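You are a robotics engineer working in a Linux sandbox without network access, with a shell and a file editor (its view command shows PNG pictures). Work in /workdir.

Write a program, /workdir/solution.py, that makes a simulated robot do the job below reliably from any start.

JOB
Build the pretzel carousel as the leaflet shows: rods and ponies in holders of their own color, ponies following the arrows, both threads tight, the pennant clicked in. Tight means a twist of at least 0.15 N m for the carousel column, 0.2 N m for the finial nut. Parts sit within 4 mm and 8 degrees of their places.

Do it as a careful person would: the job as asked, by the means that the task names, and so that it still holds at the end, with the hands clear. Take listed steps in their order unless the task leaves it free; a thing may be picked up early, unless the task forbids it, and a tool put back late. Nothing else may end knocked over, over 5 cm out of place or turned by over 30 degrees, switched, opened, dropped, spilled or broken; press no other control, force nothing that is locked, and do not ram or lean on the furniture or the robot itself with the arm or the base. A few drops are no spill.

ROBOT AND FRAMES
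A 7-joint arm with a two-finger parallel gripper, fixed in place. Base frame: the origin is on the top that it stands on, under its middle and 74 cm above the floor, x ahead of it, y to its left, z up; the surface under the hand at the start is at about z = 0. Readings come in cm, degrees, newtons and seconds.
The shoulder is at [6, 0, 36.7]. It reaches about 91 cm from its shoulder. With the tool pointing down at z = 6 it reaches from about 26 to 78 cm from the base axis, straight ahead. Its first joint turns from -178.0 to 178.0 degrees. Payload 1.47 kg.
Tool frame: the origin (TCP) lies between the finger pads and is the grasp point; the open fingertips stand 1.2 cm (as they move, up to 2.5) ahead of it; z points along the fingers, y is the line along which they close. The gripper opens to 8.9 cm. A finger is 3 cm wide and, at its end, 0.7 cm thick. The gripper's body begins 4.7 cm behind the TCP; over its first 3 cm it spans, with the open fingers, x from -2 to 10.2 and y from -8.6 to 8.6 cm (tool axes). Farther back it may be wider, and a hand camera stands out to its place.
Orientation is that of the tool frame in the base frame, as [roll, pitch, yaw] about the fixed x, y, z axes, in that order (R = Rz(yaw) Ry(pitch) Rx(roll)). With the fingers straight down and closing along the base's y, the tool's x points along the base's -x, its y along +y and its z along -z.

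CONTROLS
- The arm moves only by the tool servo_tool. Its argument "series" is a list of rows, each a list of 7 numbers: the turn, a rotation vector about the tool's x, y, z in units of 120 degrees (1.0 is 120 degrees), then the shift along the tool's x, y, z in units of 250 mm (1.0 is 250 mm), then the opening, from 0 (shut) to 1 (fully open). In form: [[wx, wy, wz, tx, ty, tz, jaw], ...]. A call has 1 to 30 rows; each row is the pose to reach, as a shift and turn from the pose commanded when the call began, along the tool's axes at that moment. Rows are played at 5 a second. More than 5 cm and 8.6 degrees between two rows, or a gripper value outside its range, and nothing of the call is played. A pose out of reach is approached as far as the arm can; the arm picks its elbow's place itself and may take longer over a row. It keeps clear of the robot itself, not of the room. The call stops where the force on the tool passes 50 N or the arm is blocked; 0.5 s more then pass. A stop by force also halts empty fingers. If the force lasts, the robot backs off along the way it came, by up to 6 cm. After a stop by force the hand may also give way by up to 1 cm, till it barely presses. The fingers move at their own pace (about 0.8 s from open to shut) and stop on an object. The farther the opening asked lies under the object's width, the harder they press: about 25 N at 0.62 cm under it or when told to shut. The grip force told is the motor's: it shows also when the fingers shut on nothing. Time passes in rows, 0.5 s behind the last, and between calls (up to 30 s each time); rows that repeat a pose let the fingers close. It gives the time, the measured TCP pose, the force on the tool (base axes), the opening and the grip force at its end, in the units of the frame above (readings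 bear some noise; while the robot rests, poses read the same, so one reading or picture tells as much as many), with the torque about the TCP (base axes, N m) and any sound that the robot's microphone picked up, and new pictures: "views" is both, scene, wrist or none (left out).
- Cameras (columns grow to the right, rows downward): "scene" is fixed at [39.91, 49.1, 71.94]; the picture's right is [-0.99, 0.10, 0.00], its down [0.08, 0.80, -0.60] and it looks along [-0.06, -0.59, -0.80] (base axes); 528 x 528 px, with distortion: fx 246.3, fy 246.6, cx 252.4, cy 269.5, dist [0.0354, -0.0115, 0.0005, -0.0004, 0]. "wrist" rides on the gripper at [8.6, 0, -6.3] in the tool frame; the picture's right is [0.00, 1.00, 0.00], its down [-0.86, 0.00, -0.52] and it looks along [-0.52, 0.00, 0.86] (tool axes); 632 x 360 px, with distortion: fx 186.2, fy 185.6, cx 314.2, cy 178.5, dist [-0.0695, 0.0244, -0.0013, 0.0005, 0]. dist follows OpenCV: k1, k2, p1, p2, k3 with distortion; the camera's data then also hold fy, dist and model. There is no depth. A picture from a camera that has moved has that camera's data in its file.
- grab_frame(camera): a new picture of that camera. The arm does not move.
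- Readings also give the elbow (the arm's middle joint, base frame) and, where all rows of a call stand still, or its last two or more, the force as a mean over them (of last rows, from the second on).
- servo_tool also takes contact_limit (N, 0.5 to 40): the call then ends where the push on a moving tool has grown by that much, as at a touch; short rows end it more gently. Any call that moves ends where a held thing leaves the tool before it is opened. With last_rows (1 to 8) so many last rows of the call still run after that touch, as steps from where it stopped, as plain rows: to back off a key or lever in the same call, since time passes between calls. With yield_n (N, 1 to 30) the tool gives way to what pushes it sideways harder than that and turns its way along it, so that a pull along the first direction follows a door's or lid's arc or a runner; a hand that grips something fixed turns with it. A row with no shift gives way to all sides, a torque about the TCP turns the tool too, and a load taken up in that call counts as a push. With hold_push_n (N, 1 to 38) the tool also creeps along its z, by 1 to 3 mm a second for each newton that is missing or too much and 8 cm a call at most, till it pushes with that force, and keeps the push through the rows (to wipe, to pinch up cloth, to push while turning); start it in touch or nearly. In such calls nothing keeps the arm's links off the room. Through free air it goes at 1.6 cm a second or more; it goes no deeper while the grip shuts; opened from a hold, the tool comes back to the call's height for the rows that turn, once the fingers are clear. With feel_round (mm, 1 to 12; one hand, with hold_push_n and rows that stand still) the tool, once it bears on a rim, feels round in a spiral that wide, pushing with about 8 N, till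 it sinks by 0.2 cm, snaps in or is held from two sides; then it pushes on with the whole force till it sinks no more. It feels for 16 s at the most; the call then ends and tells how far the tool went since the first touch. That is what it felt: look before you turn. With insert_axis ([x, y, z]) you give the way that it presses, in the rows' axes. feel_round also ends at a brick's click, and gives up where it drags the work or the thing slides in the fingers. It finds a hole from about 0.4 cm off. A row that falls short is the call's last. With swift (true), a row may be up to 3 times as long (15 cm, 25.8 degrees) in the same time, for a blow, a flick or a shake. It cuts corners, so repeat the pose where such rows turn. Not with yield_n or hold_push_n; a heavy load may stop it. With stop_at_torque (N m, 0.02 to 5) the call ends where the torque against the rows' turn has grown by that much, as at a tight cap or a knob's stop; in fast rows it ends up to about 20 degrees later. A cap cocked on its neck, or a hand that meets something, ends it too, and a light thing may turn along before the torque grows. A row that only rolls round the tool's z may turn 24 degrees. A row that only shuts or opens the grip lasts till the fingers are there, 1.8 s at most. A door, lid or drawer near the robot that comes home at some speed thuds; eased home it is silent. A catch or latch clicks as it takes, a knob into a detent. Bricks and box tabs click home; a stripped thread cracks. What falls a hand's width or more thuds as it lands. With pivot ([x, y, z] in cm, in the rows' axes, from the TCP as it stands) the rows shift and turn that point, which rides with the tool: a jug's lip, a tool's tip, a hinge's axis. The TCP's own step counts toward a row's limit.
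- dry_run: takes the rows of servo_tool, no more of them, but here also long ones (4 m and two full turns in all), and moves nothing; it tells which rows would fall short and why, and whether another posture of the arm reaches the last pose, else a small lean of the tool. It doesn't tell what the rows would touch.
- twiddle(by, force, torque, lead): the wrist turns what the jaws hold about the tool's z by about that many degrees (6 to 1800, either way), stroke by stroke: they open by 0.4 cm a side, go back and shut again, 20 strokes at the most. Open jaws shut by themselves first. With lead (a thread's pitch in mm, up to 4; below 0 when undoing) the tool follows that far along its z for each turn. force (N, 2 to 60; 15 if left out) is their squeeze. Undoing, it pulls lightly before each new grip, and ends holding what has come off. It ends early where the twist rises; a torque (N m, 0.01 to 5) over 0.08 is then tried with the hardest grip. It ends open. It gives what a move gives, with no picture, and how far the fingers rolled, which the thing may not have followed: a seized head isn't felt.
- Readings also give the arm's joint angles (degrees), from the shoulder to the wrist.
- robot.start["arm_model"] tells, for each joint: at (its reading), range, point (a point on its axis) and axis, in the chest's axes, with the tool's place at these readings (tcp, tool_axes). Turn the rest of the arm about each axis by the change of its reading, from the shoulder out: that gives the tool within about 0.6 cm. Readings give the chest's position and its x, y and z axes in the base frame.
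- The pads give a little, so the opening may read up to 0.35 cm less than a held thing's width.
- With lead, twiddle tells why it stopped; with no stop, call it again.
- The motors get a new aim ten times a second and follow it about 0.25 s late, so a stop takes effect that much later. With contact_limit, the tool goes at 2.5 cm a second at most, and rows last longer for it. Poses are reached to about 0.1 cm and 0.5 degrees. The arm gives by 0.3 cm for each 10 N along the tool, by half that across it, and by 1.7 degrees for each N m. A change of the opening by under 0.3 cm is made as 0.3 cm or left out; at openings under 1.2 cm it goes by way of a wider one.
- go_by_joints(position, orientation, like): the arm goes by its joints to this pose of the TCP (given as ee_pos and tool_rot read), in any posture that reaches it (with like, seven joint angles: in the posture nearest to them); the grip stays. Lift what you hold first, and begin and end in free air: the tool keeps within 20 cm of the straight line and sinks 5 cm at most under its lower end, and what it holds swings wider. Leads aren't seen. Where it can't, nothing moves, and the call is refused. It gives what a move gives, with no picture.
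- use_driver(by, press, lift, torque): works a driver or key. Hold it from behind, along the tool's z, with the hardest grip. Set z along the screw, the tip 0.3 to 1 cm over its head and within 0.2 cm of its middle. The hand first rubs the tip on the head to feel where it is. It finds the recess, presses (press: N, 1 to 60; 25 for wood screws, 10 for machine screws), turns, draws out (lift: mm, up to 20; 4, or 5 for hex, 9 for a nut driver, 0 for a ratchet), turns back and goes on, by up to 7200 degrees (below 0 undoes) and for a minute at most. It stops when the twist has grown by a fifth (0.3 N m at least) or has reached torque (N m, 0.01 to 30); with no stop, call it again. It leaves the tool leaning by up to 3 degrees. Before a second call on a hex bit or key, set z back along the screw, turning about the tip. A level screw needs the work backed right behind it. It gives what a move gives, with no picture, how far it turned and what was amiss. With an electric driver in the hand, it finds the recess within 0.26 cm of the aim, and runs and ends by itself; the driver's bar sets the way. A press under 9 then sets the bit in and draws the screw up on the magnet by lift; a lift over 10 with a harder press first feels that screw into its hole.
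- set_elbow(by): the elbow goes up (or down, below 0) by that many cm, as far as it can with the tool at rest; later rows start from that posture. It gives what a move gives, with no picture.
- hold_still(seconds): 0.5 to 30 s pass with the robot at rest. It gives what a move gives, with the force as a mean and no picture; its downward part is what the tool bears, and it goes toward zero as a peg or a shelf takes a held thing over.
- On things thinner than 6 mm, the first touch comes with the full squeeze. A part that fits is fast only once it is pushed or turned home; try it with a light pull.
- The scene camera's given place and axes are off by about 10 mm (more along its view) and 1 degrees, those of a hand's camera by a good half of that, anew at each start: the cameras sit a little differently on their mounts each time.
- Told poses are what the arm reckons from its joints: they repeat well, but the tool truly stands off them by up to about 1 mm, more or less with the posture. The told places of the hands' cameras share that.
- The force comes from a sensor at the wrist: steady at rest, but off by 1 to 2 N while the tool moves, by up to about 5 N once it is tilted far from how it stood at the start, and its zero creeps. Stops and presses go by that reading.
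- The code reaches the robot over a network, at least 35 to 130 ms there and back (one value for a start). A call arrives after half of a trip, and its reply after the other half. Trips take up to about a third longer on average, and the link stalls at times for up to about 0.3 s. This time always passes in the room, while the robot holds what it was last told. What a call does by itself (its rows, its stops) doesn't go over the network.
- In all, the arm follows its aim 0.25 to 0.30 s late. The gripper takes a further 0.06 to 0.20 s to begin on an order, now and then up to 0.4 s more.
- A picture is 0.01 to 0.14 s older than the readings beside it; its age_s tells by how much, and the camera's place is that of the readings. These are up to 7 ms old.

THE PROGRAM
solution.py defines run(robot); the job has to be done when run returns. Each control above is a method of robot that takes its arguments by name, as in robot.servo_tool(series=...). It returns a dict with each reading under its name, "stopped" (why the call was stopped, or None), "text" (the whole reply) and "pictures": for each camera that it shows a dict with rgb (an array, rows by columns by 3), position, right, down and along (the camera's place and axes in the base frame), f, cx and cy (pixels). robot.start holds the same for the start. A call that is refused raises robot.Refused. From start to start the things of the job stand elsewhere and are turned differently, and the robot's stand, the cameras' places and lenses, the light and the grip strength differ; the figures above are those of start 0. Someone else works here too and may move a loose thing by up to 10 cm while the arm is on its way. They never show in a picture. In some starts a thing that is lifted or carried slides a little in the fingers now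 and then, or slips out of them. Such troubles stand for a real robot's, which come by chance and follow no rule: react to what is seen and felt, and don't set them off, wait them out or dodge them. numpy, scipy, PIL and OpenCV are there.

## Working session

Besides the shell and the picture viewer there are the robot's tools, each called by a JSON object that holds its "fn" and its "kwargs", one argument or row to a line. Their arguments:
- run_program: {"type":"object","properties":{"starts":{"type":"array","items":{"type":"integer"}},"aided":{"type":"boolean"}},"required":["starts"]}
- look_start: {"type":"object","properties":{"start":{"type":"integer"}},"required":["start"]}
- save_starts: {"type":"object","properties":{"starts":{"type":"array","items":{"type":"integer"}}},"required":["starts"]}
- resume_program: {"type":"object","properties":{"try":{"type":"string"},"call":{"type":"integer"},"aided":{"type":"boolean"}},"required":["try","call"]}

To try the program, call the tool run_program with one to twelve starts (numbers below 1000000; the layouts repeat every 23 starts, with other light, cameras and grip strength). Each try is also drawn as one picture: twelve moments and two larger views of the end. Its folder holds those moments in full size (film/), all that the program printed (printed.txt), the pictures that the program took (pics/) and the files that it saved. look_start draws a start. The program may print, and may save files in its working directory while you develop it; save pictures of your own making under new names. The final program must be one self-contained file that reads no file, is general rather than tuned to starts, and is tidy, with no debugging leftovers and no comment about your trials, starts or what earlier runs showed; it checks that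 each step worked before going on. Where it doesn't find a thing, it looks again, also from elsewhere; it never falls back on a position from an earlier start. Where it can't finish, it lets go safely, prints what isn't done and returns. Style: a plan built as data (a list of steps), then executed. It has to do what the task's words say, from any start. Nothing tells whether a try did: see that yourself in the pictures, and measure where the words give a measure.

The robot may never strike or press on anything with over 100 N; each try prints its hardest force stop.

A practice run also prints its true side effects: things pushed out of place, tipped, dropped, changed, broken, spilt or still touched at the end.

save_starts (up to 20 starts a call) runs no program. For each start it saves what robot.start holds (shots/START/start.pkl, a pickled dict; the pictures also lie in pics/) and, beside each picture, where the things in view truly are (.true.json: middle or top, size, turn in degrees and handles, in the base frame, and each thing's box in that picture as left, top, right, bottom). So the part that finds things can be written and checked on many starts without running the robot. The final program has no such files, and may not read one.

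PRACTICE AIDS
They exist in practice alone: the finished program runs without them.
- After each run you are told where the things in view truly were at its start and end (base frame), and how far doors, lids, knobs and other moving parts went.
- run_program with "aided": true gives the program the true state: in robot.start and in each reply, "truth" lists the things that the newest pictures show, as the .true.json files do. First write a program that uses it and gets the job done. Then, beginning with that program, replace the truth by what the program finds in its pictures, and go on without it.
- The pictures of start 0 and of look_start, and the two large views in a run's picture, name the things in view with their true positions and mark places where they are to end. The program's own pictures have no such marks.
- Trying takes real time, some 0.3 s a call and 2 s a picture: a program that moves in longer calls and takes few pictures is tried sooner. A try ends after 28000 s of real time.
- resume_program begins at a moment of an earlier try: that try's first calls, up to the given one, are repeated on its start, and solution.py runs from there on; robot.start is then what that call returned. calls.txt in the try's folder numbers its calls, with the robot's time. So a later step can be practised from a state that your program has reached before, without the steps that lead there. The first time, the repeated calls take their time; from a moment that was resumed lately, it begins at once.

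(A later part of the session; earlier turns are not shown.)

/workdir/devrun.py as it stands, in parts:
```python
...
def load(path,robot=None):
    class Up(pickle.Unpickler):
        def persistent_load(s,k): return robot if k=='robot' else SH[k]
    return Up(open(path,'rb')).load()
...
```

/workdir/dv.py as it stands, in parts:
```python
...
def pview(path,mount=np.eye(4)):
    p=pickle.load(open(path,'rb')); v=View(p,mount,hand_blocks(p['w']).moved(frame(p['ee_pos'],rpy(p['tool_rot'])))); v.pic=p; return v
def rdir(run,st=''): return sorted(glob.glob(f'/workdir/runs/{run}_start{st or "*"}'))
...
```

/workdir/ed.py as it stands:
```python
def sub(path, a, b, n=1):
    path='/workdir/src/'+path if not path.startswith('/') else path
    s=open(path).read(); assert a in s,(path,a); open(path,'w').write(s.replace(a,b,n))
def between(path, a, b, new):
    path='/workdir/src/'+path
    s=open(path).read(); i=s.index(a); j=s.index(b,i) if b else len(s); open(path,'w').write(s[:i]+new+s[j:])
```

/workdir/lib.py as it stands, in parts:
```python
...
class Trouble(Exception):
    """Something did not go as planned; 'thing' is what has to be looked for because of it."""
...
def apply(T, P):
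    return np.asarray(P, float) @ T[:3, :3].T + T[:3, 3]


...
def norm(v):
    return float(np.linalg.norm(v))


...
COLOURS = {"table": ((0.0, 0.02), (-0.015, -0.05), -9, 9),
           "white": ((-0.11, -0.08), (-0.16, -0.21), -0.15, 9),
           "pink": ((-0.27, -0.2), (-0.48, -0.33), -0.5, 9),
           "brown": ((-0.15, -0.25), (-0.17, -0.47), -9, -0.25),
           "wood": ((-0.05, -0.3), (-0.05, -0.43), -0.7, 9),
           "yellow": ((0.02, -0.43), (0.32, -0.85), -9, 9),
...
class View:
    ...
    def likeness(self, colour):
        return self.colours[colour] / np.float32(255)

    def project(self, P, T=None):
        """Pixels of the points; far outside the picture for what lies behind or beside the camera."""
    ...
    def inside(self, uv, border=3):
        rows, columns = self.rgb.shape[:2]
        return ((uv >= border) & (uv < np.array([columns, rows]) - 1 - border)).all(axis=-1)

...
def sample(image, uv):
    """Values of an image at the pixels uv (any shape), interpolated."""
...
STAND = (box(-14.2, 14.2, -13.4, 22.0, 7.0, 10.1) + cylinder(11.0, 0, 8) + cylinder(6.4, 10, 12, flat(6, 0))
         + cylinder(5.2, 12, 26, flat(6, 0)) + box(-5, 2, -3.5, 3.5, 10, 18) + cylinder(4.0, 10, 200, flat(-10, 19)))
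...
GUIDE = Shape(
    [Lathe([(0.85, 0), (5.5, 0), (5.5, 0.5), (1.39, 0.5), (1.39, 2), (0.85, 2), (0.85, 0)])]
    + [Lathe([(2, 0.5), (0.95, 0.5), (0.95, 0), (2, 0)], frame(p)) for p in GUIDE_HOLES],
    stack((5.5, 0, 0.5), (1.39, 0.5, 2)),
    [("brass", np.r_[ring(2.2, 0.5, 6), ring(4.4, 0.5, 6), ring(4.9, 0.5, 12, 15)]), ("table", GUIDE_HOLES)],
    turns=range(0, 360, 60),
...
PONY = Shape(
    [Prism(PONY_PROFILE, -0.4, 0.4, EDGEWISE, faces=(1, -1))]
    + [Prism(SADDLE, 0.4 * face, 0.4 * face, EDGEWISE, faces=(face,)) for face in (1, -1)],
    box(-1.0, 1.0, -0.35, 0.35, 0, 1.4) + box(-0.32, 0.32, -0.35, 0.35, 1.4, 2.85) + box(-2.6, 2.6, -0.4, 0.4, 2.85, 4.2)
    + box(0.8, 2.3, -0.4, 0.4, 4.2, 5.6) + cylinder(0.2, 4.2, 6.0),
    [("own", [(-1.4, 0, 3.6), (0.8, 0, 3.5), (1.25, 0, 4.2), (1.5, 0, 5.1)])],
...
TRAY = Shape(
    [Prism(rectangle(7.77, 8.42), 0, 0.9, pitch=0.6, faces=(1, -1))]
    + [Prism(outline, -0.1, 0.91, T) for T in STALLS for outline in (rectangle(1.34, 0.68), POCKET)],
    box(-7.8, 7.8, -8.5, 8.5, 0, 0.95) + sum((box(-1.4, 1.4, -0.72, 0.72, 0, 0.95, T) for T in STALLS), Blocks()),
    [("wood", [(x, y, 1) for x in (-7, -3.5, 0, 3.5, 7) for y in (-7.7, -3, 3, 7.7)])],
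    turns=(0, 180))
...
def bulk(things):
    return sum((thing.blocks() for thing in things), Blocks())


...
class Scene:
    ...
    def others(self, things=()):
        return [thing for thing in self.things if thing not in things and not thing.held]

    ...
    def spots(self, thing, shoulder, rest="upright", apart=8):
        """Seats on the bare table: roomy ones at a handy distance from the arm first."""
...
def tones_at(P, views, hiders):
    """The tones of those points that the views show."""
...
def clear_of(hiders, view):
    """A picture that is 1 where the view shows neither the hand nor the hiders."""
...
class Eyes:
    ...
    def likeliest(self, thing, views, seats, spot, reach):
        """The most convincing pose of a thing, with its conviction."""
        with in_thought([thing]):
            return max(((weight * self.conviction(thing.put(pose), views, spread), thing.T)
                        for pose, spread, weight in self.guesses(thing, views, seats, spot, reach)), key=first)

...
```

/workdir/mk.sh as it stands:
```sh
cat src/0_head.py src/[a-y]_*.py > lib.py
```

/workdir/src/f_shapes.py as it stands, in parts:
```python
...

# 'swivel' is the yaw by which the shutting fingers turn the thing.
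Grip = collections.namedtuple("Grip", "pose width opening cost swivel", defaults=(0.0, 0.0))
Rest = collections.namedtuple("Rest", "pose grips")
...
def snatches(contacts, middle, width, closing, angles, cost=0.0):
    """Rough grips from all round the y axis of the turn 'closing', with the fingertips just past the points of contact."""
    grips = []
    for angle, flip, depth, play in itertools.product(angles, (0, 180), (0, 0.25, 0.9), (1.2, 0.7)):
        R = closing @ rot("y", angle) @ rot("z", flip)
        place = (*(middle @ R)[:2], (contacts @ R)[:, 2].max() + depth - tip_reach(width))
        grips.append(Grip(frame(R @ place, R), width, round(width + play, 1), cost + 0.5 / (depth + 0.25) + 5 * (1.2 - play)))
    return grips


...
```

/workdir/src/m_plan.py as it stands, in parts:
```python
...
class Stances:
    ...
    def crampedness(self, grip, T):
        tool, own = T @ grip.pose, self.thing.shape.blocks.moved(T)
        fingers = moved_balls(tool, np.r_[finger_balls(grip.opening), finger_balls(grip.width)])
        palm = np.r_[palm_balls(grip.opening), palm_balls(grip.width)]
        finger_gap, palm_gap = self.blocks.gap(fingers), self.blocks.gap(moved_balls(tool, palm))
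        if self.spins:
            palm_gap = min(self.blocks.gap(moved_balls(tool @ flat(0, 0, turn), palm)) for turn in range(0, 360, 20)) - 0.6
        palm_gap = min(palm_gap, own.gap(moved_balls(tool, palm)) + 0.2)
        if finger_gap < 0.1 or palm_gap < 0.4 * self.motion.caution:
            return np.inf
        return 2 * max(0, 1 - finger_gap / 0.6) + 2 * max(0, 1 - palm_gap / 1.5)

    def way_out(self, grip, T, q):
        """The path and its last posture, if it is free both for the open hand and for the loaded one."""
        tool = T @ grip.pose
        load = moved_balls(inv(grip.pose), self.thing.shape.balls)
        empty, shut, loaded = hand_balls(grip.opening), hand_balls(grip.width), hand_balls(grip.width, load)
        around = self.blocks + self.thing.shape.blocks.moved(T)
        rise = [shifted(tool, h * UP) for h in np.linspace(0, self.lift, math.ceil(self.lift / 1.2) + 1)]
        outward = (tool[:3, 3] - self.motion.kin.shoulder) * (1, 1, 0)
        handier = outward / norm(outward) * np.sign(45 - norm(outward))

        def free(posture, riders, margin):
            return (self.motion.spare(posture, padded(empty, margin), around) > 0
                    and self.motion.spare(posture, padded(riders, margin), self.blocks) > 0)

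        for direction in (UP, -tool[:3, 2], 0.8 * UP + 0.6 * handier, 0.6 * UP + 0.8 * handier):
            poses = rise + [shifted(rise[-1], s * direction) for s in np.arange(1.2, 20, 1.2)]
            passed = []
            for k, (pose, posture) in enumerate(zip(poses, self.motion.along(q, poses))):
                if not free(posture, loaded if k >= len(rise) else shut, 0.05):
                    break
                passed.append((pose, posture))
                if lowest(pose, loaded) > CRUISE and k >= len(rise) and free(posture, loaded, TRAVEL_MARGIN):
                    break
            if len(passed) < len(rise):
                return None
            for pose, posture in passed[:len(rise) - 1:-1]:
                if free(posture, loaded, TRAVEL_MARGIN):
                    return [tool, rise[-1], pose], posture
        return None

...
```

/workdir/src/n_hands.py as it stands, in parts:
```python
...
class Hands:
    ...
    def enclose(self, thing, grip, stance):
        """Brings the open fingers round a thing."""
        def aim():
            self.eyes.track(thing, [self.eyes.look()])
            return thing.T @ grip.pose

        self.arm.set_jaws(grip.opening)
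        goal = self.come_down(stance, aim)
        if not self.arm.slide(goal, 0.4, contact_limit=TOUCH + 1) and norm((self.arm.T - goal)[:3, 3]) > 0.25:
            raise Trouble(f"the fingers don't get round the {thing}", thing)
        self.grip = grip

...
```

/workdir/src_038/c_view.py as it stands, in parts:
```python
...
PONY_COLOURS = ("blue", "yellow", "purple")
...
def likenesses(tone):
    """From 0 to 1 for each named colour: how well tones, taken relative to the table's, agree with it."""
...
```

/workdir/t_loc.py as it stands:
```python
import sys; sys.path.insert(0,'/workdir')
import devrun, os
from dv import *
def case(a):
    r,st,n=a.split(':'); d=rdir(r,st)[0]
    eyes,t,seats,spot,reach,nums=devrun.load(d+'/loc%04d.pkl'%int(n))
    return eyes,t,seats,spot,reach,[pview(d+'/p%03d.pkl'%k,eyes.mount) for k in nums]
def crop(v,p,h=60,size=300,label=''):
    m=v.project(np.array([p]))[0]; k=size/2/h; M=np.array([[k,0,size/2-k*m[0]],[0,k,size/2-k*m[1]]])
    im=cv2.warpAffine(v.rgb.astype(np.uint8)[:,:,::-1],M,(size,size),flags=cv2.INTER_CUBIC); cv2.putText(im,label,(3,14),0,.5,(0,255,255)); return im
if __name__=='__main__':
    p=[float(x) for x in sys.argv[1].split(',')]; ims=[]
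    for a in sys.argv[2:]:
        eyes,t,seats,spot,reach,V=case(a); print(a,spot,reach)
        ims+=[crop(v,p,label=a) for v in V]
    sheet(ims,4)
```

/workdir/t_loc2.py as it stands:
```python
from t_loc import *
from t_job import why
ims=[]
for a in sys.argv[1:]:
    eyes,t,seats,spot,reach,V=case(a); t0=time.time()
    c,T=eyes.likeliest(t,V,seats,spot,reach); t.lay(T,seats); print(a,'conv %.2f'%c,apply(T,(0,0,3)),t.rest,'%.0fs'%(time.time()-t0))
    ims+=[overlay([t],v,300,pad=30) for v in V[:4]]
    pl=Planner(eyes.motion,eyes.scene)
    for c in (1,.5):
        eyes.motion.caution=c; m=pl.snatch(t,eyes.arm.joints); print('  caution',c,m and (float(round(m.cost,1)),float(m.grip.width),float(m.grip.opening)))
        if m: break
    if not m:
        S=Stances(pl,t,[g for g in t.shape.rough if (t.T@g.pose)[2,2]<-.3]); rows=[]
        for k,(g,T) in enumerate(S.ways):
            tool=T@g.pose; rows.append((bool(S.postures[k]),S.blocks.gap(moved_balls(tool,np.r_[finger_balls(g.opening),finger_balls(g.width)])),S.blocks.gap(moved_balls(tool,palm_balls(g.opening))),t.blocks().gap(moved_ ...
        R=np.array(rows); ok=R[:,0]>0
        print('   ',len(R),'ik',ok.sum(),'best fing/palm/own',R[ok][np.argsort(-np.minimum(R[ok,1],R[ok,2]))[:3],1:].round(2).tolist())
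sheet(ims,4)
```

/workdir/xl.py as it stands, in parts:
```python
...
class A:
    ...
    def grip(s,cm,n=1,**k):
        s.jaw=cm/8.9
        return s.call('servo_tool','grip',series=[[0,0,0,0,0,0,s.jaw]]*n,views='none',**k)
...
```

```bash
cd /workdir && cat > /tmp/d.py <<'E'
import sys; sys.path.insert(0,'/workdir')
from t_loc import *
import lib
ch=np.random.Generator
for a in ('039:3:415','039:3:428'):
    eyes,t,seats,spot,reach,V=case(a)
    tp=lib.tumbled_poses
    def tp2(thing,views,hiders,places):
        clear=[clear_of(hiders,v) for v in views]; pics=[s*v.likeness(thing.colour)+.25*(1-s) for v,s in zip(views,clear)]
        seen=np.array([np.where(v.inside(v.project(places)),sample(p,v.project(places)),.25) for v,p in zip(views,pics)])
        sc=np.log(.1+seen).mean(0); o=np.argsort(-sc)[:60]
        print(np.c_[places[o],sc[o],seen[:,o].T][::6].round(1))
        k=np.linalg.norm(places-(4,-37.6,2.4),axis=1)<2; j=np.flatnonzero(k)[np.argmax(sc[k])]; print('true',places[j],sc[j],seen[:,j])
        out=tp(thing,views,hiders,places); print([apply(T,(0,0,3)).round(0).tolist() for T in out]); return out
    lib.tumbled_poses=tp2; eyes.likeliest(t,V,seats,spot,reach); lib.tumbled_poses=tp
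E
python3 /tmp/d.py; grep -n "def likenesses" -B6 -A28 src/c_view.py
```

```text
[[ 25.   -4.    1.5  -0.2   1.    0.2   1.    0.9   1.    0.9]
 [ 25.   -5.    1.5  -0.2   1.    0.2   1.    0.9   0.9   0.6]
 [ 32.  -21.    1.5  -0.2   0.7   0.7   1.    0.8   0.9   0.2]
 [ 27.  -20.    2.5  -0.3   0.8   0.2   0.8   0.6   0.8   0.8]
 [ 26.   -5.    1.5  -0.3   0.7   0.2   1.    0.8   0.9   0.6]
 [  3.  -38.    4.5  -0.3   0.9   1.    1.    0.2   0.2   1. ]
 [  4.  -37.    3.5  -0.3   1.    1.    1.    0.2   0.2   0.8]
 [ 24.   -4.    3.5  -0.3   0.3   0.2   0.8   0.9   1.    0.9]
 [  5.  -37.    1.5  -0.3   1.    0.9   0.9   0.2   0.2   0.9]
 [ 23.   -4.    3.5  -0.3   1.    0.2   1.    0.3   0.8   0.9]]
true [  4.  -37.    2.5] -0.2889429 [1.   1.   1.   0.25 0.25 1.  ]
[[25.0, -3.0, 2.0], [24.0, -4.0, 2.0], [25.0, -3.0, 2.0], [25.0, -3.0, 2.0], [25.0, -4.0, 2.0], [25.0, -4.0, 2.0], [25.0, -3.0, 2.0], [25.0, -4.0, 2.0], [25.0, -4.0, 2.0], [25.0, -3.0, 2.0]]
[[ 19.  -20.    2.5  -0.2   0.9   0.9   0.8   0.2   0.9   0.8]
 [ 25.    2.    0.5  -0.3   0.8   0.9   0.9   0.2   1.    0.5]
 [ 15.  -20.    0.5  -0.3   0.7   0.7   0.2   0.8   0.9   0.7]
 [ 26.   -3.    1.5  -0.4   0.9   0.8   0.8   0.2   0.7   0.4]
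 [ 30.  -19.    0.5  -0.4   0.8   0.9   0.7   0.2   0.9   0.2]
 [ 16.  -21.    1.5  -0.4   0.7   0.9   0.2   0.3   0.7   0.7]
 [ 25.   -5.    1.5  -0.4   0.7   0.7   0.9   0.2   1.    0.2]
 [ 26.   -3.    3.5  -0.5   0.7   0.8   1.    0.2   0.2   0.6]
 [ 22.    0.    1.5  -0.5   0.9   0.8   0.9   0.2   0.3   0.4]
 [ 26.   -3.    2.5  -0.5   1.    1.    0.8   0.2   0.2   0.4]]
true [  4.  -36.    3.5] -0.4797721 [0.25 0.25 0.25 0.99 1.   1.  ]
[[25.0, -2.0, 2.0], [26.0, -2.0, 2.0], [26.0, -3.0, 2.0], [26.0, -2.0, 2.0], [24.0, -2.0, 1.0], [25.0, -2.0, 1.0], [24.0, -1.0, 1.0], [25.0, -2.0, 2.0], [25.0, -3.0, 2.0], [25.0, -2.0, 2.0]]
14-           "purple": ((-0.3, -0.08), (-0.48, -0.04), -9, 9),
15-           "green": ((0.12, 0.03), (0.45, 0.35), -9, 9),
16-           "dark": ((-0.13, -0.1), (-0.15, -0.15), -9, -0.7)}
17-MIXED = {"candy": ROD_COLOURS, "paint": PONY_COLOURS, "brass": ("yellow",), "baked": ("brown", "wood")}
18-
19-
20:def likenesses(tone):
21-    """From 0 to 1 for each named colour: how well tones, taken relative to the table's, agree with it."""
22-    apart = {}
23-    for colour, (a, b, darkest, lightest) in COLOURS.items():
24-        d, stretch = tone[..., :2] - np.float32(a), np.float32(b) - np.float32(a)
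25-        d -= np.clip(d @ stretch / (stretch @ stretch), 0, 1)[..., None] * stretch
26-        beyond = np.maximum(0, np.maximum(darkest - tone[..., 2], tone[..., 2] - lightest))
27-        apart[colour] = (d[..., 0] ** 2 + d[..., 1] ** 2) / 0.045 ** 2 + (beyond / 0.12) ** 2
28-    nearest = np.min(list(apart.values()), axis=0)
29-    likeness = {colour: np.exp(0.44 * nearest - 0.5 * d) for colour, d in apart.items()}
30-    return likeness | {name: np.max([likeness[c] for c in colours], axis=0) for name, colours in MIXED.items()}
31-
32-
33-def tones(rgb):
34-    """Greenness, blueness and lightness, as logarithms."""
35-    r, g, b = np.moveaxis(np.log(rgb + 4), -1, 0)
36-    return np.stack([g - (r + b) / 2, (b - r) / 2, (r + g + b) / 3], axis=-1)
37-
38-
39-def is_teal(tone):
40-    return (tone[..., 0] > 0.06) & (tone[..., 0] < 0.25) & (tone[..., 1] > 0) & (tone[..., 1] < 0.3)
41-
42-
43-class View:
44-    """One picture with its camera, and the blocks of the gripper and its load that stand in it."""
45-
46-    def __init__(self, picture, mount=np.eye(4), gripper=Blocks(), load=Blocks(), teal_before=(0.13, 0.11, 4.85)):
47-        self.rgb = np.asarray(picture["rgb"])
48-        u, _, vt = np.linalg.svd(np.array([picture["right"], picture["down"], picture["along"]], float).T)
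```

```bash
cd /workdir && sed -n 1,14p src/c_view.py; sed -n 43,104p src/c_view.py; cat > /tmp/d.py <<'E'
import sys; sys.path.insert(0,'/workdir')
from t_loc import *
for d in rdir('033')+rdir('039')+rdir('038'):
    job=devrun.load(sorted(glob.glob(d+'/job*.pkl'))[0]); k=job.kit; V=[pview(p,job.eyes.mount) for p in sorted(glob.glob(d+'/p0*.pkl'))[:13]]
    def tn(t,P): 
        x=tones_at(apply(t.T,P),V,STAND+bulk(job.scene.others([t]))); return x
    w=tn(k.tray,TRAY.spots[0][1]); y=np.concatenate([tn(p,PONY.spots[0][1]) for p in k.ponies if p.colour=='yellow']); g=tn(k.guide,GUIDE.spots[0][1])
    print(d[-11:],'wood',np.median(w,0),w.std(0)[:2],'Y%.2f'%likenesses(w)['yellow'].mean(),'yel',np.median(y,0),y.std(0)[:2],'Y%.2f'%likenesses(y)['yellow'].mean(),'brass',np.median(g,0))
E
python3 /tmp/d.py
```

```text
# ---------------------------------------------------------------- pictures

ROD_COLOURS = ("pink", "white")
PONY_COLOURS = ("blue", "yellow", "purple")

# Relative to the table top: the two ends of a stretch in (greenness, blueness), and bounds of lightness.
COLOURS = {"table": ((0.0, 0.02), (-0.015, -0.05), -9, 9),
           "white": ((-0.11, -0.08), (-0.16, -0.21), -0.15, 9),
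           "pink": ((-0.27, -0.2), (-0.48, -0.33), -0.5, 9),
           "brown": ((-0.15, -0.25), (-0.17, -0.47), -9, -0.25),
           "wood": ((-0.05, -0.3), (-0.05, -0.43), -0.7, 9),
           "yellow": ((0.02, -0.43), (0.32, -0.85), -9, 9),
           "blue": ((-0.11, 0.04), (-0.07, 0.2), -9, 9),
           "purple": ((-0.3, -0.08), (-0.48, -0.04), -9, 9),
class View:
    """One picture with its camera, and the blocks of the gripper and its load that stand in it."""

    def __init__(self, picture, mount=np.eye(4), gripper=Blocks(), load=Blocks(), teal_before=(0.13, 0.11, 4.85)):
        self.rgb = np.asarray(picture["rgb"])
        u, _, vt = np.linalg.svd(np.array([picture["right"], picture["down"], picture["along"]], float).T)
        self.told = frame(picture["position"], u @ vt)
        self.T = self.told @ mount
        self.focal = np.array([picture["f"], picture.get("fy", picture["f"])], float)
        self.centre = np.array([picture["cx"], picture["cy"]], float)
        self.dist = np.array(picture.get("dist", np.zeros(5)), float)
        self.gripper, self.hand = gripper, gripper + load
        self.smooth = cv2.GaussianBlur(np.float32(self.rgb), (0, 0), 0.6)
        tone = tones(self.smooth)
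        teal = is_teal(tone)
        self.teal = np.median(tone[teal], axis=0) if teal.mean() > 0.05 else teal_before
        self.tone = (tone - self.teal).astype(np.float32)

    @property
    def eye(self):
        return self.T[:3, 3]

    def colours(self):
        return {colour: np.uint8(255 * likeness) for colour, likeness in likenesses(self.tone).items()}

    def likeness(self, colour):
        return self.colours[colour] / np.float32(255)

    def project(self, P, T=None):
        """Pixels of the points; far outside the picture for what lies behind or beside the camera."""
        q = apply(inv(self.T if T is None else T), P)
        depth = np.maximum(q[..., 2], 1e-3)
        x, y = np.clip(q[..., 0] / depth, -2.4, 2.4), np.clip(q[..., 1] / depth, -1.6, 1.6)
        k1, k2, p1, p2, k3 = self.dist[:5]
        r2 = x * x + y * y
        gain = 1 + r2 * (k1 + r2 * (k2 + r2 * k3))
        uv = np.stack([x * gain + 2 * p1 * x * y + p2 * (r2 + 2 * x * x),
                       y * gain + p1 * (r2 + 2 * y * y) + 2 * p2 * x * y], axis=-1) * self.focal + self.centre
        return np.where(((q[..., 2] > 1e-3) & (np.abs(x) < 2.4) & (np.abs(y) < 1.6))[..., None], uv, -1e3)

    def inside(self, uv, border=3):
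        rows, columns = self.rgb.shape[:2]
        return ((uv >= border) & (uv < np.array([columns, rows]) - 1 - border)).all(axis=-1)

    def rays(self, uv):
        camera = np.array([[self.focal[0], 0, self.centre[0]], [0, self.focal[1], self.centre[1]], [0, 0, 1]])
        n = cv2.undistortPointsIter(np.asarray(uv, float).reshape(-1, 1, 2), camera, self.dist, None, None,
                                    (cv2.TERM_CRITERIA_COUNT, 20, 0)).reshape(-1, 2)
        return np.c_[n, np.ones(len(n))] @ self.T[:3, :3].T


def sample(image, uv):
    """Values of an image at the pixels uv (any shape), interpolated."""
    flat_uv = uv.reshape(-1, 2).astype(np.float32)
    n = len(flat_uv)
    padded = np.zeros((n // 1000 + 1, 1000, 2), np.float32)
    padded.reshape(-1, 2)[:n] = flat_uv
    out = cv2.remap(image, padded, None, cv2.INTER_LINEAR, borderMode=cv2.BORDER_REPLICATE)
    return out.reshape((-1,) + image.shape[2:])[:n].reshape(uv.shape[:-1] + image.shape[2:])


/033_start1 wood [-0.05 -0.35  0.01] [0.06 0.08] Y0.13 yel [ 0.2  -0.61  0.06] [0.11 0.14] Y0.85 brass [ 0.04 -0.49  0.06]
033_start16 wood [-0.06 -0.38  0.02] [0.03 0.06] Y0.16 yel [ 0.22 -0.65  0.1 ] [0.12 0.16] Y0.86 brass [ 0.04 -0.52  0.09]
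033_start19 wood [-0.05 -0.38  0.02] [0.04 0.05] Y0.22 yel [ 0.24 -0.67  0.02] [0.12 0.15] Y0.90 brass [ 0.06 -0.51  0.21]
/033_start2 wood [-0.06 -0.37  0.03] [0.03 0.07] Y0.17 yel [ 0.23 -0.67  0.09] [0.12 0.15] Y0.87 brass [ 0.02 -0.47  0.11]
033_start22 wood [-0.05 -0.35 -0.  ] [0.03 0.05] Y0.15 yel [ 0.18 -0.6   0.1 ] [0.13 0.17] Y0.80 brass [ 0.05 -0.5   0.09]
/033_start3 wood [-0.04 -0.36 -0.06] [0.02 0.06] Y0.21 yel [ 0.19 -0.57  0.11] [0.11 0.14] Y0.83 brass [ 0.04 -0.46  0.12]
/033_start4 wood [-0.05 -0.38 -0.05] [0.02 0.04] Y0.22 yel [ 0.16 -0.58  0.14] [0.11 0.14] Y0.83 brass [ 0.04 -0.49  0.14]
/033_start5 wood [-0.05 -0.36  0.01] [0.02 0.06] Y0.17 yel [ 0.18 -0.6   0.14] [0.11 0.15] Y0.83 brass [ 0.04 -0.5   0.07]
/039_start1 wood [-0.05 -0.35  0.02] [0.06 0.09] Y0.13 yel [ 0.2  -0.6   0.05] [0.11 0.14] Y0.86 brass [ 0.04 -0.49  0.06]
/039_start3 wood [-0.04 -0.36 -0.05] [0.03 0.05] Y0.22 yel [ 0.19 -0.56  0.1 ] [0.11 0.13] Y0.84 brass [ 0.04 -0.46  0.12]
038_start14 wood [-0.04 -0.37 -0.02] [0.03 0.06] Y0.25 yel [ 0.19 -0.59 -0.01] [0.11 0.14] Y0.89 brass [ 0.04 -0.46  0.1 ]
/038_start7 wood [-0.05 -0.37 -0.1 ] [0.05 0.05] Y0.23 yel [ 0.21 -0.61 -0.04] [0.11 0.14] Y0.87 brass [ 0.05 -0.49  0.06]
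/038_start8 wood [-0.06 -0.38 -0.01] [0.02 0.06] Y0.16 yel [ 0.19 -0.64  0.07] [0.13 0.16] Y0.86 brass [ 0.05 -0.51  0.09]
/038_start9 wood [-0.04 -0.38 -0.02] [0.05 0.05] Y0.24 yel [ 0.17 -0.6   0.12] [0.12 0.16] Y0.85 brass [ 0.04 -0.48  0.13]
```

```bash
cd /workdir && cat > /tmp/d.py <<'E'
import sys; sys.path.insert(0,'/workdir')
from t_loc import *
import lib
lib.COLOURS['y1']=((0.1,-0.54),(0.32,-0.85),-9,9); lib.COLOURS['y2']=((0.14,-0.56),(0.32,-0.85),-9,9); lib.COLOURS['y3']=((0.17,-0.55),(0.32,-0.85),-9,9)
for d in rdir('033')+rdir('039')+rdir('038')+rdir('036'):
    job=devrun.load(sorted(glob.glob(d+'/job*.pkl'))[0]); k=job.kit; V=[pview(p,job.eyes.mount) for p in sorted(glob.glob(d+'/p0*.pkl'))[:13]]
    def tn(t,P): 
        x=tones_at(apply(t.T,P),V,STAND+bulk(job.scene.others([t]))); L=likenesses(x); return np.array([L[c].mean() for c in('yellow','y1','y2','y3','blue')])
    print(d[-11:],'wood',tn(k.tray,TRAY.spots[0][1])[:4],'pony',np.min([tn(p,PONY.spots[0][1]) for p in k.ponies if p.colour=='yellow'],0)[:4],'guide',tn(k.guide,GUIDE.spots[0][1])[:4],'slot',np.min([tn(k.base,P) for c,P in k.base.marks if c=='yellow'],0)[:4])
E
python3 /tmp/d.py
```

```text
/033_start1 wood [0.13 0.01 0.   0.  ] pony [0.64 0.59 0.68 0.76] guide [0.95 0.41 0.19 0.08] slot [0.75 0.51 0.48 0.44]
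033_start16 wood [0.16 0.   0.   0.  ] pony [0.71 0.68 0.76 0.8 ] guide [0.94 0.52 0.19 0.06] slot [0.88 0.68 0.6  0.48]
033_start19 wood [0.22 0.01 0.01 0.01] pony [0.75 0.7  0.74 0.77] guide [0.97 0.55 0.28 0.13] slot [0.9  0.52 0.4  0.3 ]
/033_start2 wood [0.17 0.   0.   0.  ] pony [0.71 0.64 0.73 0.78] guide [0.91 0.3  0.14 0.06] slot [0.9  0.64 0.54 0.43]
033_start22 wood [0.15 0.   0.   0.  ] pony [0.59 0.54 0.61 0.68] guide [0.99 0.45 0.2  0.08] slot [0.79 0.57 0.53 0.46]
/033_start3 wood [0.21 0.   0.   0.  ] pony [0.54 0.5  0.61 0.79] guide [0.88 0.31 0.16 0.08] slot [0.63 0.36 0.41 0.51]
/033_start4 wood [0.22 0.   0.   0.  ] pony [0.68 0.64 0.72 0.69] guide [0.97 0.39 0.16 0.07] slot [0.84 0.64 0.53 0.43]
/033_start5 wood [0.17 0.   0.   0.  ] pony [0.64 0.56 0.65 0.71] guide [0.95 0.41 0.16 0.06] slot [0.84 0.69 0.5  0.37]
/039_start1 wood [0.13 0.01 0.   0.  ] pony [0.63 0.57 0.67 0.76] guide [0.95 0.4  0.19 0.08] slot [0.76 0.51 0.47 0.43]
/039_start3 wood [0.22 0.   0.   0.  ] pony [0.55 0.47 0.59 0.75] guide [0.88 0.32 0.17 0.09] slot [0.66 0.38 0.43 0.52]
038_start14 wood [0.25 0.01 0.   0.  ] pony [0.65 0.61 0.64 0.66] guide [0.9  0.4  0.23 0.12] slot [0.55 0.42 0.48 0.57]
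/038_start7 wood [0.23 0.01 0.01 0.  ] pony [0.68 0.65 0.78 0.84] guide [0.85 0.43 0.26 0.13] slot [0.77 0.68 0.6  0.53]
/038_start8 wood [0.16 0.   0.   0.  ] pony [0.77 0.74 0.74 0.68] guide [0.9  0.51 0.26 0.1 ] slot [0.88 0.54 0.4  0.31]
/038_start9 wood [0.24 0.   0.   0.  ] pony [0.73 0.65 0.67 0.66] guide [0.91 0.42 0.24 0.11] slot [0.82 0.57 0.52 0.48]Traceback (most recent call last):
  File "/tmp/d.py", line 6, in <module>
    job=devrun.load(sorted(glob.glob(d+'/job*.pkl'))[0]); k=job.kit; V=[pview(p,job.eyes.mount) for p in sorted(glob.glob(d+'/p0*.pkl'))[:13]]
                    ~~~~~~~~~~~~~~~~~~~~~~~~~~~~~~~~^^^
IndexError: list index out of range
```

```bash
cd /workdir && python3 - <<'E'
from ed import *
sub('c_view.py','''           "yellow": ((0.02, -0.43), (0.32, -0.85), -9, 9),
''','''           "brass": ((0.02, -0.43), (0.32, -0.85), -9, 9),
           "yellow": ((0.14, -0.56), (0.32, -0.85), -9, 9),
''')
sub('c_view.py','"paint": PONY_COLOURS, "brass": ("yellow",), ','"paint": PONY_COLOURS + ("brass",), ')
E
sh mk.sh; python3 t_loc2.py 039:3:409 039:3:415 039:3:428 038:9:46 038:9:53 038:9:70 038:9:481 038:9:488 038:9:504 038:7:260 | grep -v "ik\|caution 1 None"
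```

```text
039:3:409 conv 0.78 [  4.02 -37.66   2.41] on its left 3s
  caution 0.5 None
039:3:415 conv 0.77 [  4.01 -37.67   2.41] on its left 6s
  caution 0.5 None
039:3:428 conv 0.69 [  4.02 -37.69   2.7 ] on its left 6s
  caution 1 (7.1, 1.7, 2.9)
038:9:46 conv 0.74 [  3.73 -46.11   1.9 ] on its left 3s
  caution 1 (5.7, 5.3, 6.5)
038:9:53 conv 0.78 [  3.71 -46.14   1.81] on its left 4s
  caution 1 (6.9, 5.3, 6.5)
038:9:70 conv 0.41 [ 31.15 -35.53   2.07] upright 5s
  caution 0.5 None
038:9:481 conv 0.75 [ 36.03 -24.74   4.6 ] on its left 2s
  caution 1 (3.1, 5.6, 6.8)
038:9:488 conv 0.80 [ 36.03 -24.72   4.61] on its left 5s
  caution 1 (3.0, 5.6, 6.8)
038:9:504 conv 0.44 [ 36.28 -24.34   3.4 ] on its left 6s
  caution 1 (3.3, 1.7, 2.9)
038:7:260 conv 0.56 [27.42  1.11  3.63] upright 2s
  caution 0.5 None
```

```bash
cd /workdir && sed -n 1,95p src/b_solids.py; cat src/e_table.py | sed -n 1,52p
```

```text
# ---------------------------------------------------------------- solids

class Blocks:
    """Boxes and cylinders, for distances and lines of sight. A size is (half x, half y, half z, radius)."""

    def __init__(self, poses=(), sizes=()):
        self.poses = np.array(poses, float).reshape(-1, 4, 4)
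        self.sizes = np.array(sizes, float).reshape(-1, 4)

    def __add__(self, other):
        return Blocks(np.r_[self.poses, other.poses], np.r_[self.sizes, other.sizes])

    def moved(self, T):
        return Blocks(T @ self.poses, self.sizes)

    def local(self, P):
        return (P[None] - self.poses[:, None, :3, 3]) @ self.poses[:, :3, :3]

    def distances(self, P):
        """Signed distance from each block to each point."""
        q = np.abs(self.local(P)) - self.sizes[:, None, :3]
        side = (np.hypot(np.maximum(q[..., 0], 0), np.maximum(q[..., 1], 0))
                + np.minimum(np.maximum(q[..., 0], q[..., 1]), 0) - self.sizes[:, 3:])
        return np.hypot(np.maximum(side, 0), np.maximum(q[..., 2], 0)) + np.minimum(np.maximum(side, q[..., 2]), 0)

    def nearest(self, P):
        """Distance from each of many points to the nearest block."""
        return functools.reduce(np.minimum, (Blocks(*block).distances(P)[0] for block in zip(self.poses, self.sizes)))

    def gap(self, balls, far=6.0):
        """Least distance to any of the balls (x, y, z, radius), told up to 'far'."""
        if not len(self.poses) or not len(balls):
            return far
        middle = balls[:, :3].mean(axis=0)
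        spread = (np.linalg.norm(balls[:, :3] - middle, axis=1) + balls[:, 3]).max()
        near = self.distances(middle[None])[:, 0] < spread + far
        if not near.any():
            return far
        return min(far, float((Blocks(self.poses[near], self.sizes[near]).distances(balls[:, :3]) - balls[:, 3]).min()))

    def balls(self):
        """Balls that fill the blocks well enough to keep them off other things."""
        balls = []
        for T, (hx, hy, hz, radius) in zip(self.poses, self.sizes):
            r = max(0.35, min(hx + radius, hy + radius, hz))
            pitch = 1.2 * max(r, 0.8)
            xs, ys, zs = (np.linspace(-1, 1, math.ceil(2 * max(h - r, 0) / pitch) + 1) * max(h - r, 0) for h in (hx, hy, hz))
            plan = [(x, y, 0) for x in xs for y in ys]
            for rho in np.arange(radius - r, 0.1, -2.5 * pitch):
                plan += list(ring(rho, 0, math.ceil(2 * np.pi * rho / pitch)))
            balls += [(*apply(T, p + z * UP), r) for p in plan for z in zs]
        return np.array(balls)

    def hides(self, eye, P, grow=0.0):
        """Which points lie behind a block, seen from the eye."""
        if not len(self.poses):
            return np.zeros(len(P), bool)
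        o = self.local(eye[None])
        d = self.local(P) - o
        d = np.where(np.abs(d) < 1e-9, 1e-9, d)
        radius = self.sizes[:, 3:]
        half = np.maximum(self.sizes[:, None, :3] + np.c_[radius, radius, 0 * radius][:, None] + grow, 0.01)
        t0, t1 = (-half - o) / d, (half - o) / d
        enter, leave = np.minimum(t0, t1).max(axis=2), np.maximum(t0, t1).min(axis=2)
        a = (d[..., :2] ** 2).sum(axis=2)
        b = (d[..., :2] * o[..., :2]).sum(axis=2)
        root = b * b - a * ((o[..., :2] ** 2).sum(axis=2) - (radius + grow) ** 2)
        reach = np.sqrt(np.maximum(root, 0))
        enter = np.where(radius > 0, np.maximum(enter, (-b - reach) / a), enter)
        leave = np.where(radius > 0, np.minimum(leave, (-b + reach) / a), leave)
        return ((enter < leave) & (enter < 1) & (leave > 0)).any(axis=0)


def box(x0, x1, y0, y1, z0, z1, T=np.eye(4)):
    return Blocks([T @ frame(((x0 + x1) / 2, (y0 + y1) / 2, (z0 + z1) / 2))],
                  [(abs(x1 - x0) / 2, abs(y1 - y0) / 2, abs(z1 - z0) / 2, 0)])


def cylinder(r, z0, z1, T=np.eye(4)):
    return Blocks([T @ frame((0, 0, (z0 + z1) / 2))], [(0, 0, abs(z1 - z0) / 2, r)])


def rectangle(hx, hy):
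    return [(-hx, -hy), (hx, -hy), (hx, hy), (-hx, hy)]


def ring(r, z, count, phase=0.0):
    return np.array([polar(r, phase + 360 * k / count, z) for k in range(count)])


def spaced(a, b, pitch, trim=0.0):
    """Evenly spread points between a and b, away from both ends."""
    a, b = np.asarray(a, float), np.asarray(b, float)
    length = norm(b - a)
    n = max(1, round((length - 2 * trim) / pitch))
# ---------------------------------------------------------------- the table and the room

TALLEST = 28.0


def grid(xs, ys, z=0.0):
    return np.stack(np.meshgrid(xs, ys, [z], indexing="ij"), axis=-1)[:, :, 0]


class Table:
    """The teal top as a rectangle, x along its length. Its ends count as walls, its far side as a full bench."""

    def __init__(self, views):
        cells = grid(np.arange(-130.0, 131), np.arange(-130.0, 131))
        teal, seen = np.zeros((2,) + cells.shape[:2], np.uint8)
        for view in views:
            uv = view.project(cells)
            shown = view.inside(uv) & (np.linalg.norm(cells - view.eye, axis=-1) < 3 * view.eye[2])
            teal |= shown & is_teal(sample(tones(cv2.GaussianBlur(view.smooth, (0, 0), 1.0)), uv))
            seen |= shown
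        count, labels, stats, _ = cv2.connectedComponentsWithStats(cv2.morphologyEx(teal, cv2.MORPH_OPEN, None))
        if count < 2 or stats[1:, 4].max() < 1500:
            raise Trouble("the table top is not in view")
        main = 1 + np.argmax(stats[1:, 4])
        away = cv2.distanceTransform((labels != main).astype(np.uint8), cv2.DIST_L2, 3)
        top = np.isin(labels, [k for k in range(1, count) if stats[k, 4] > 60 and away[labels == k].min() < 25])
        rim = top & (cv2.erode(top.astype(np.uint8), None) == 0)
        true_edge = cv2.erode(seen, None, iterations=2)[rim] > 0

        def support(yaw):
            q = (cells[rim] @ rot("z", yaw))[:, :2]
            return np.exp(-(np.minimum(q - q.min(axis=0), q.max(axis=0) - q).min(axis=1)[true_edge] / 2) ** 2).sum()

        yaw = max(np.arange(0, 90, 0.5), key=support)
        extent = np.ptp(cells[rim] @ rot("z", yaw), axis=0)
        yaw += 90 * (extent[1] > extent[0])
        q = cells[rim] @ rot("z", yaw)
        self.T = frame(rot("z", yaw) @ (q.min(axis=0) + q.max(axis=0)) / 2, rot("z", yaw))
        self.half = np.ptp(q, axis=0)[:2] / 2
        x, y = self.half
        self.top = box(-x, x, -y, y, -10, 0, self.T)
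        self.unexplored = box(-x, x, -y, y, 0, TALLEST, self.T)
        far = -np.sign(inv(self.T)[1, 3])
        self.room = STAND + box(-x, x, far * y, far * (y + 80), -10, TALLEST, self.T)
        for s in (-1, 1):
            self.room += box(s * (x - 2), s * (x + 80), -200, 200, -10, 200, self.T)

    def inset(self, P):
        """How far points lie inside the table's edges."""
        return (self.half - np.abs(apply(inv(self.T), P)[..., :2])).min(axis=-1)
```

```bash
cd /workdir && python3 - <<'E'
from ed import *
sub('f_shapes.py','''# 'swivel' is the yaw by which the shutting fingers turn the thing.
Grip = collections.namedtuple("Grip", "pose width opening cost swivel", defaults=(0.0, 0.0))''','''# 'swivel' is the yaw by which the shutting fingers turn the thing, 'brush' how far they may have to edge other things aside.
Grip = collections.namedtuple("Grip", "pose width opening cost swivel brush", defaults=(0.0, 0.0, 0.0))''')
sub('f_shapes.py','''    for angle, flip, depth, play in itertools.product(angles, (0, 180), (0, 0.25, 0.9), (1.2, 0.7)):''','''    for angle, flip, depth, brush in itertools.product(angles, (0, 180), (0, 0.25, 0.9), (0, 0.3)):''')
sub('f_shapes.py','''round(width + play, 1), cost + 0.5 / (depth + 0.25) + 5 * (1.2 - play)))''','''round(width + 1.2 - 1.7 * brush, 1),
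                          cost + 0.5 / (depth + 0.25) + 8 * brush, brush=brush))''')
sub('m_plan.py','''        if finger_gap < 0.1 or palm_gap''','''        if finger_gap < 0.1 - grip.brush or palm_gap''')
sub('m_plan.py','''        return 2 * max(0, 1 - finger_gap / 0.6) + 2''','''        return 30 * max(0, 0.1 - finger_gap) + 2 * max(0, 1 - finger_gap / 0.6) + 2''')
sub('m_plan.py','''else shut, 0.05):''','''else shut, 0.05 - grip.brush):''')
sub('n_hands.py','''[:3, 3]) > 0.25:
            raise Trouble(f"the fingers''','''[:3, 3]) > 0.25 + grip.brush:
            raise Trouble(f"the fingers''')
E
sh mk.sh; python3 t_loc2.py 039:3:409 038:7:260 038:14:161| grep -v "caution 1 None"
```

```text
039:3:409 conv 0.78 [  4.02 -37.66   2.41] on its left 3s
  caution 1 (17.3, 1.7, 2.4)
038:7:260 conv 0.56 [27.42  1.11  3.63] upright 2s
  caution 1 (16.0, 0.8, 1.5)
038:14:161 conv 0.71 [ 57.08 -35.51   0.43] on its left 4s
  caution 0.5 None
    2700 ik 2664 best fing/palm/own [[-0.59, -0.27, 0.74], [-0.59, -0.27, 0.5], [-0.61, -0.59, 0.41]]
```

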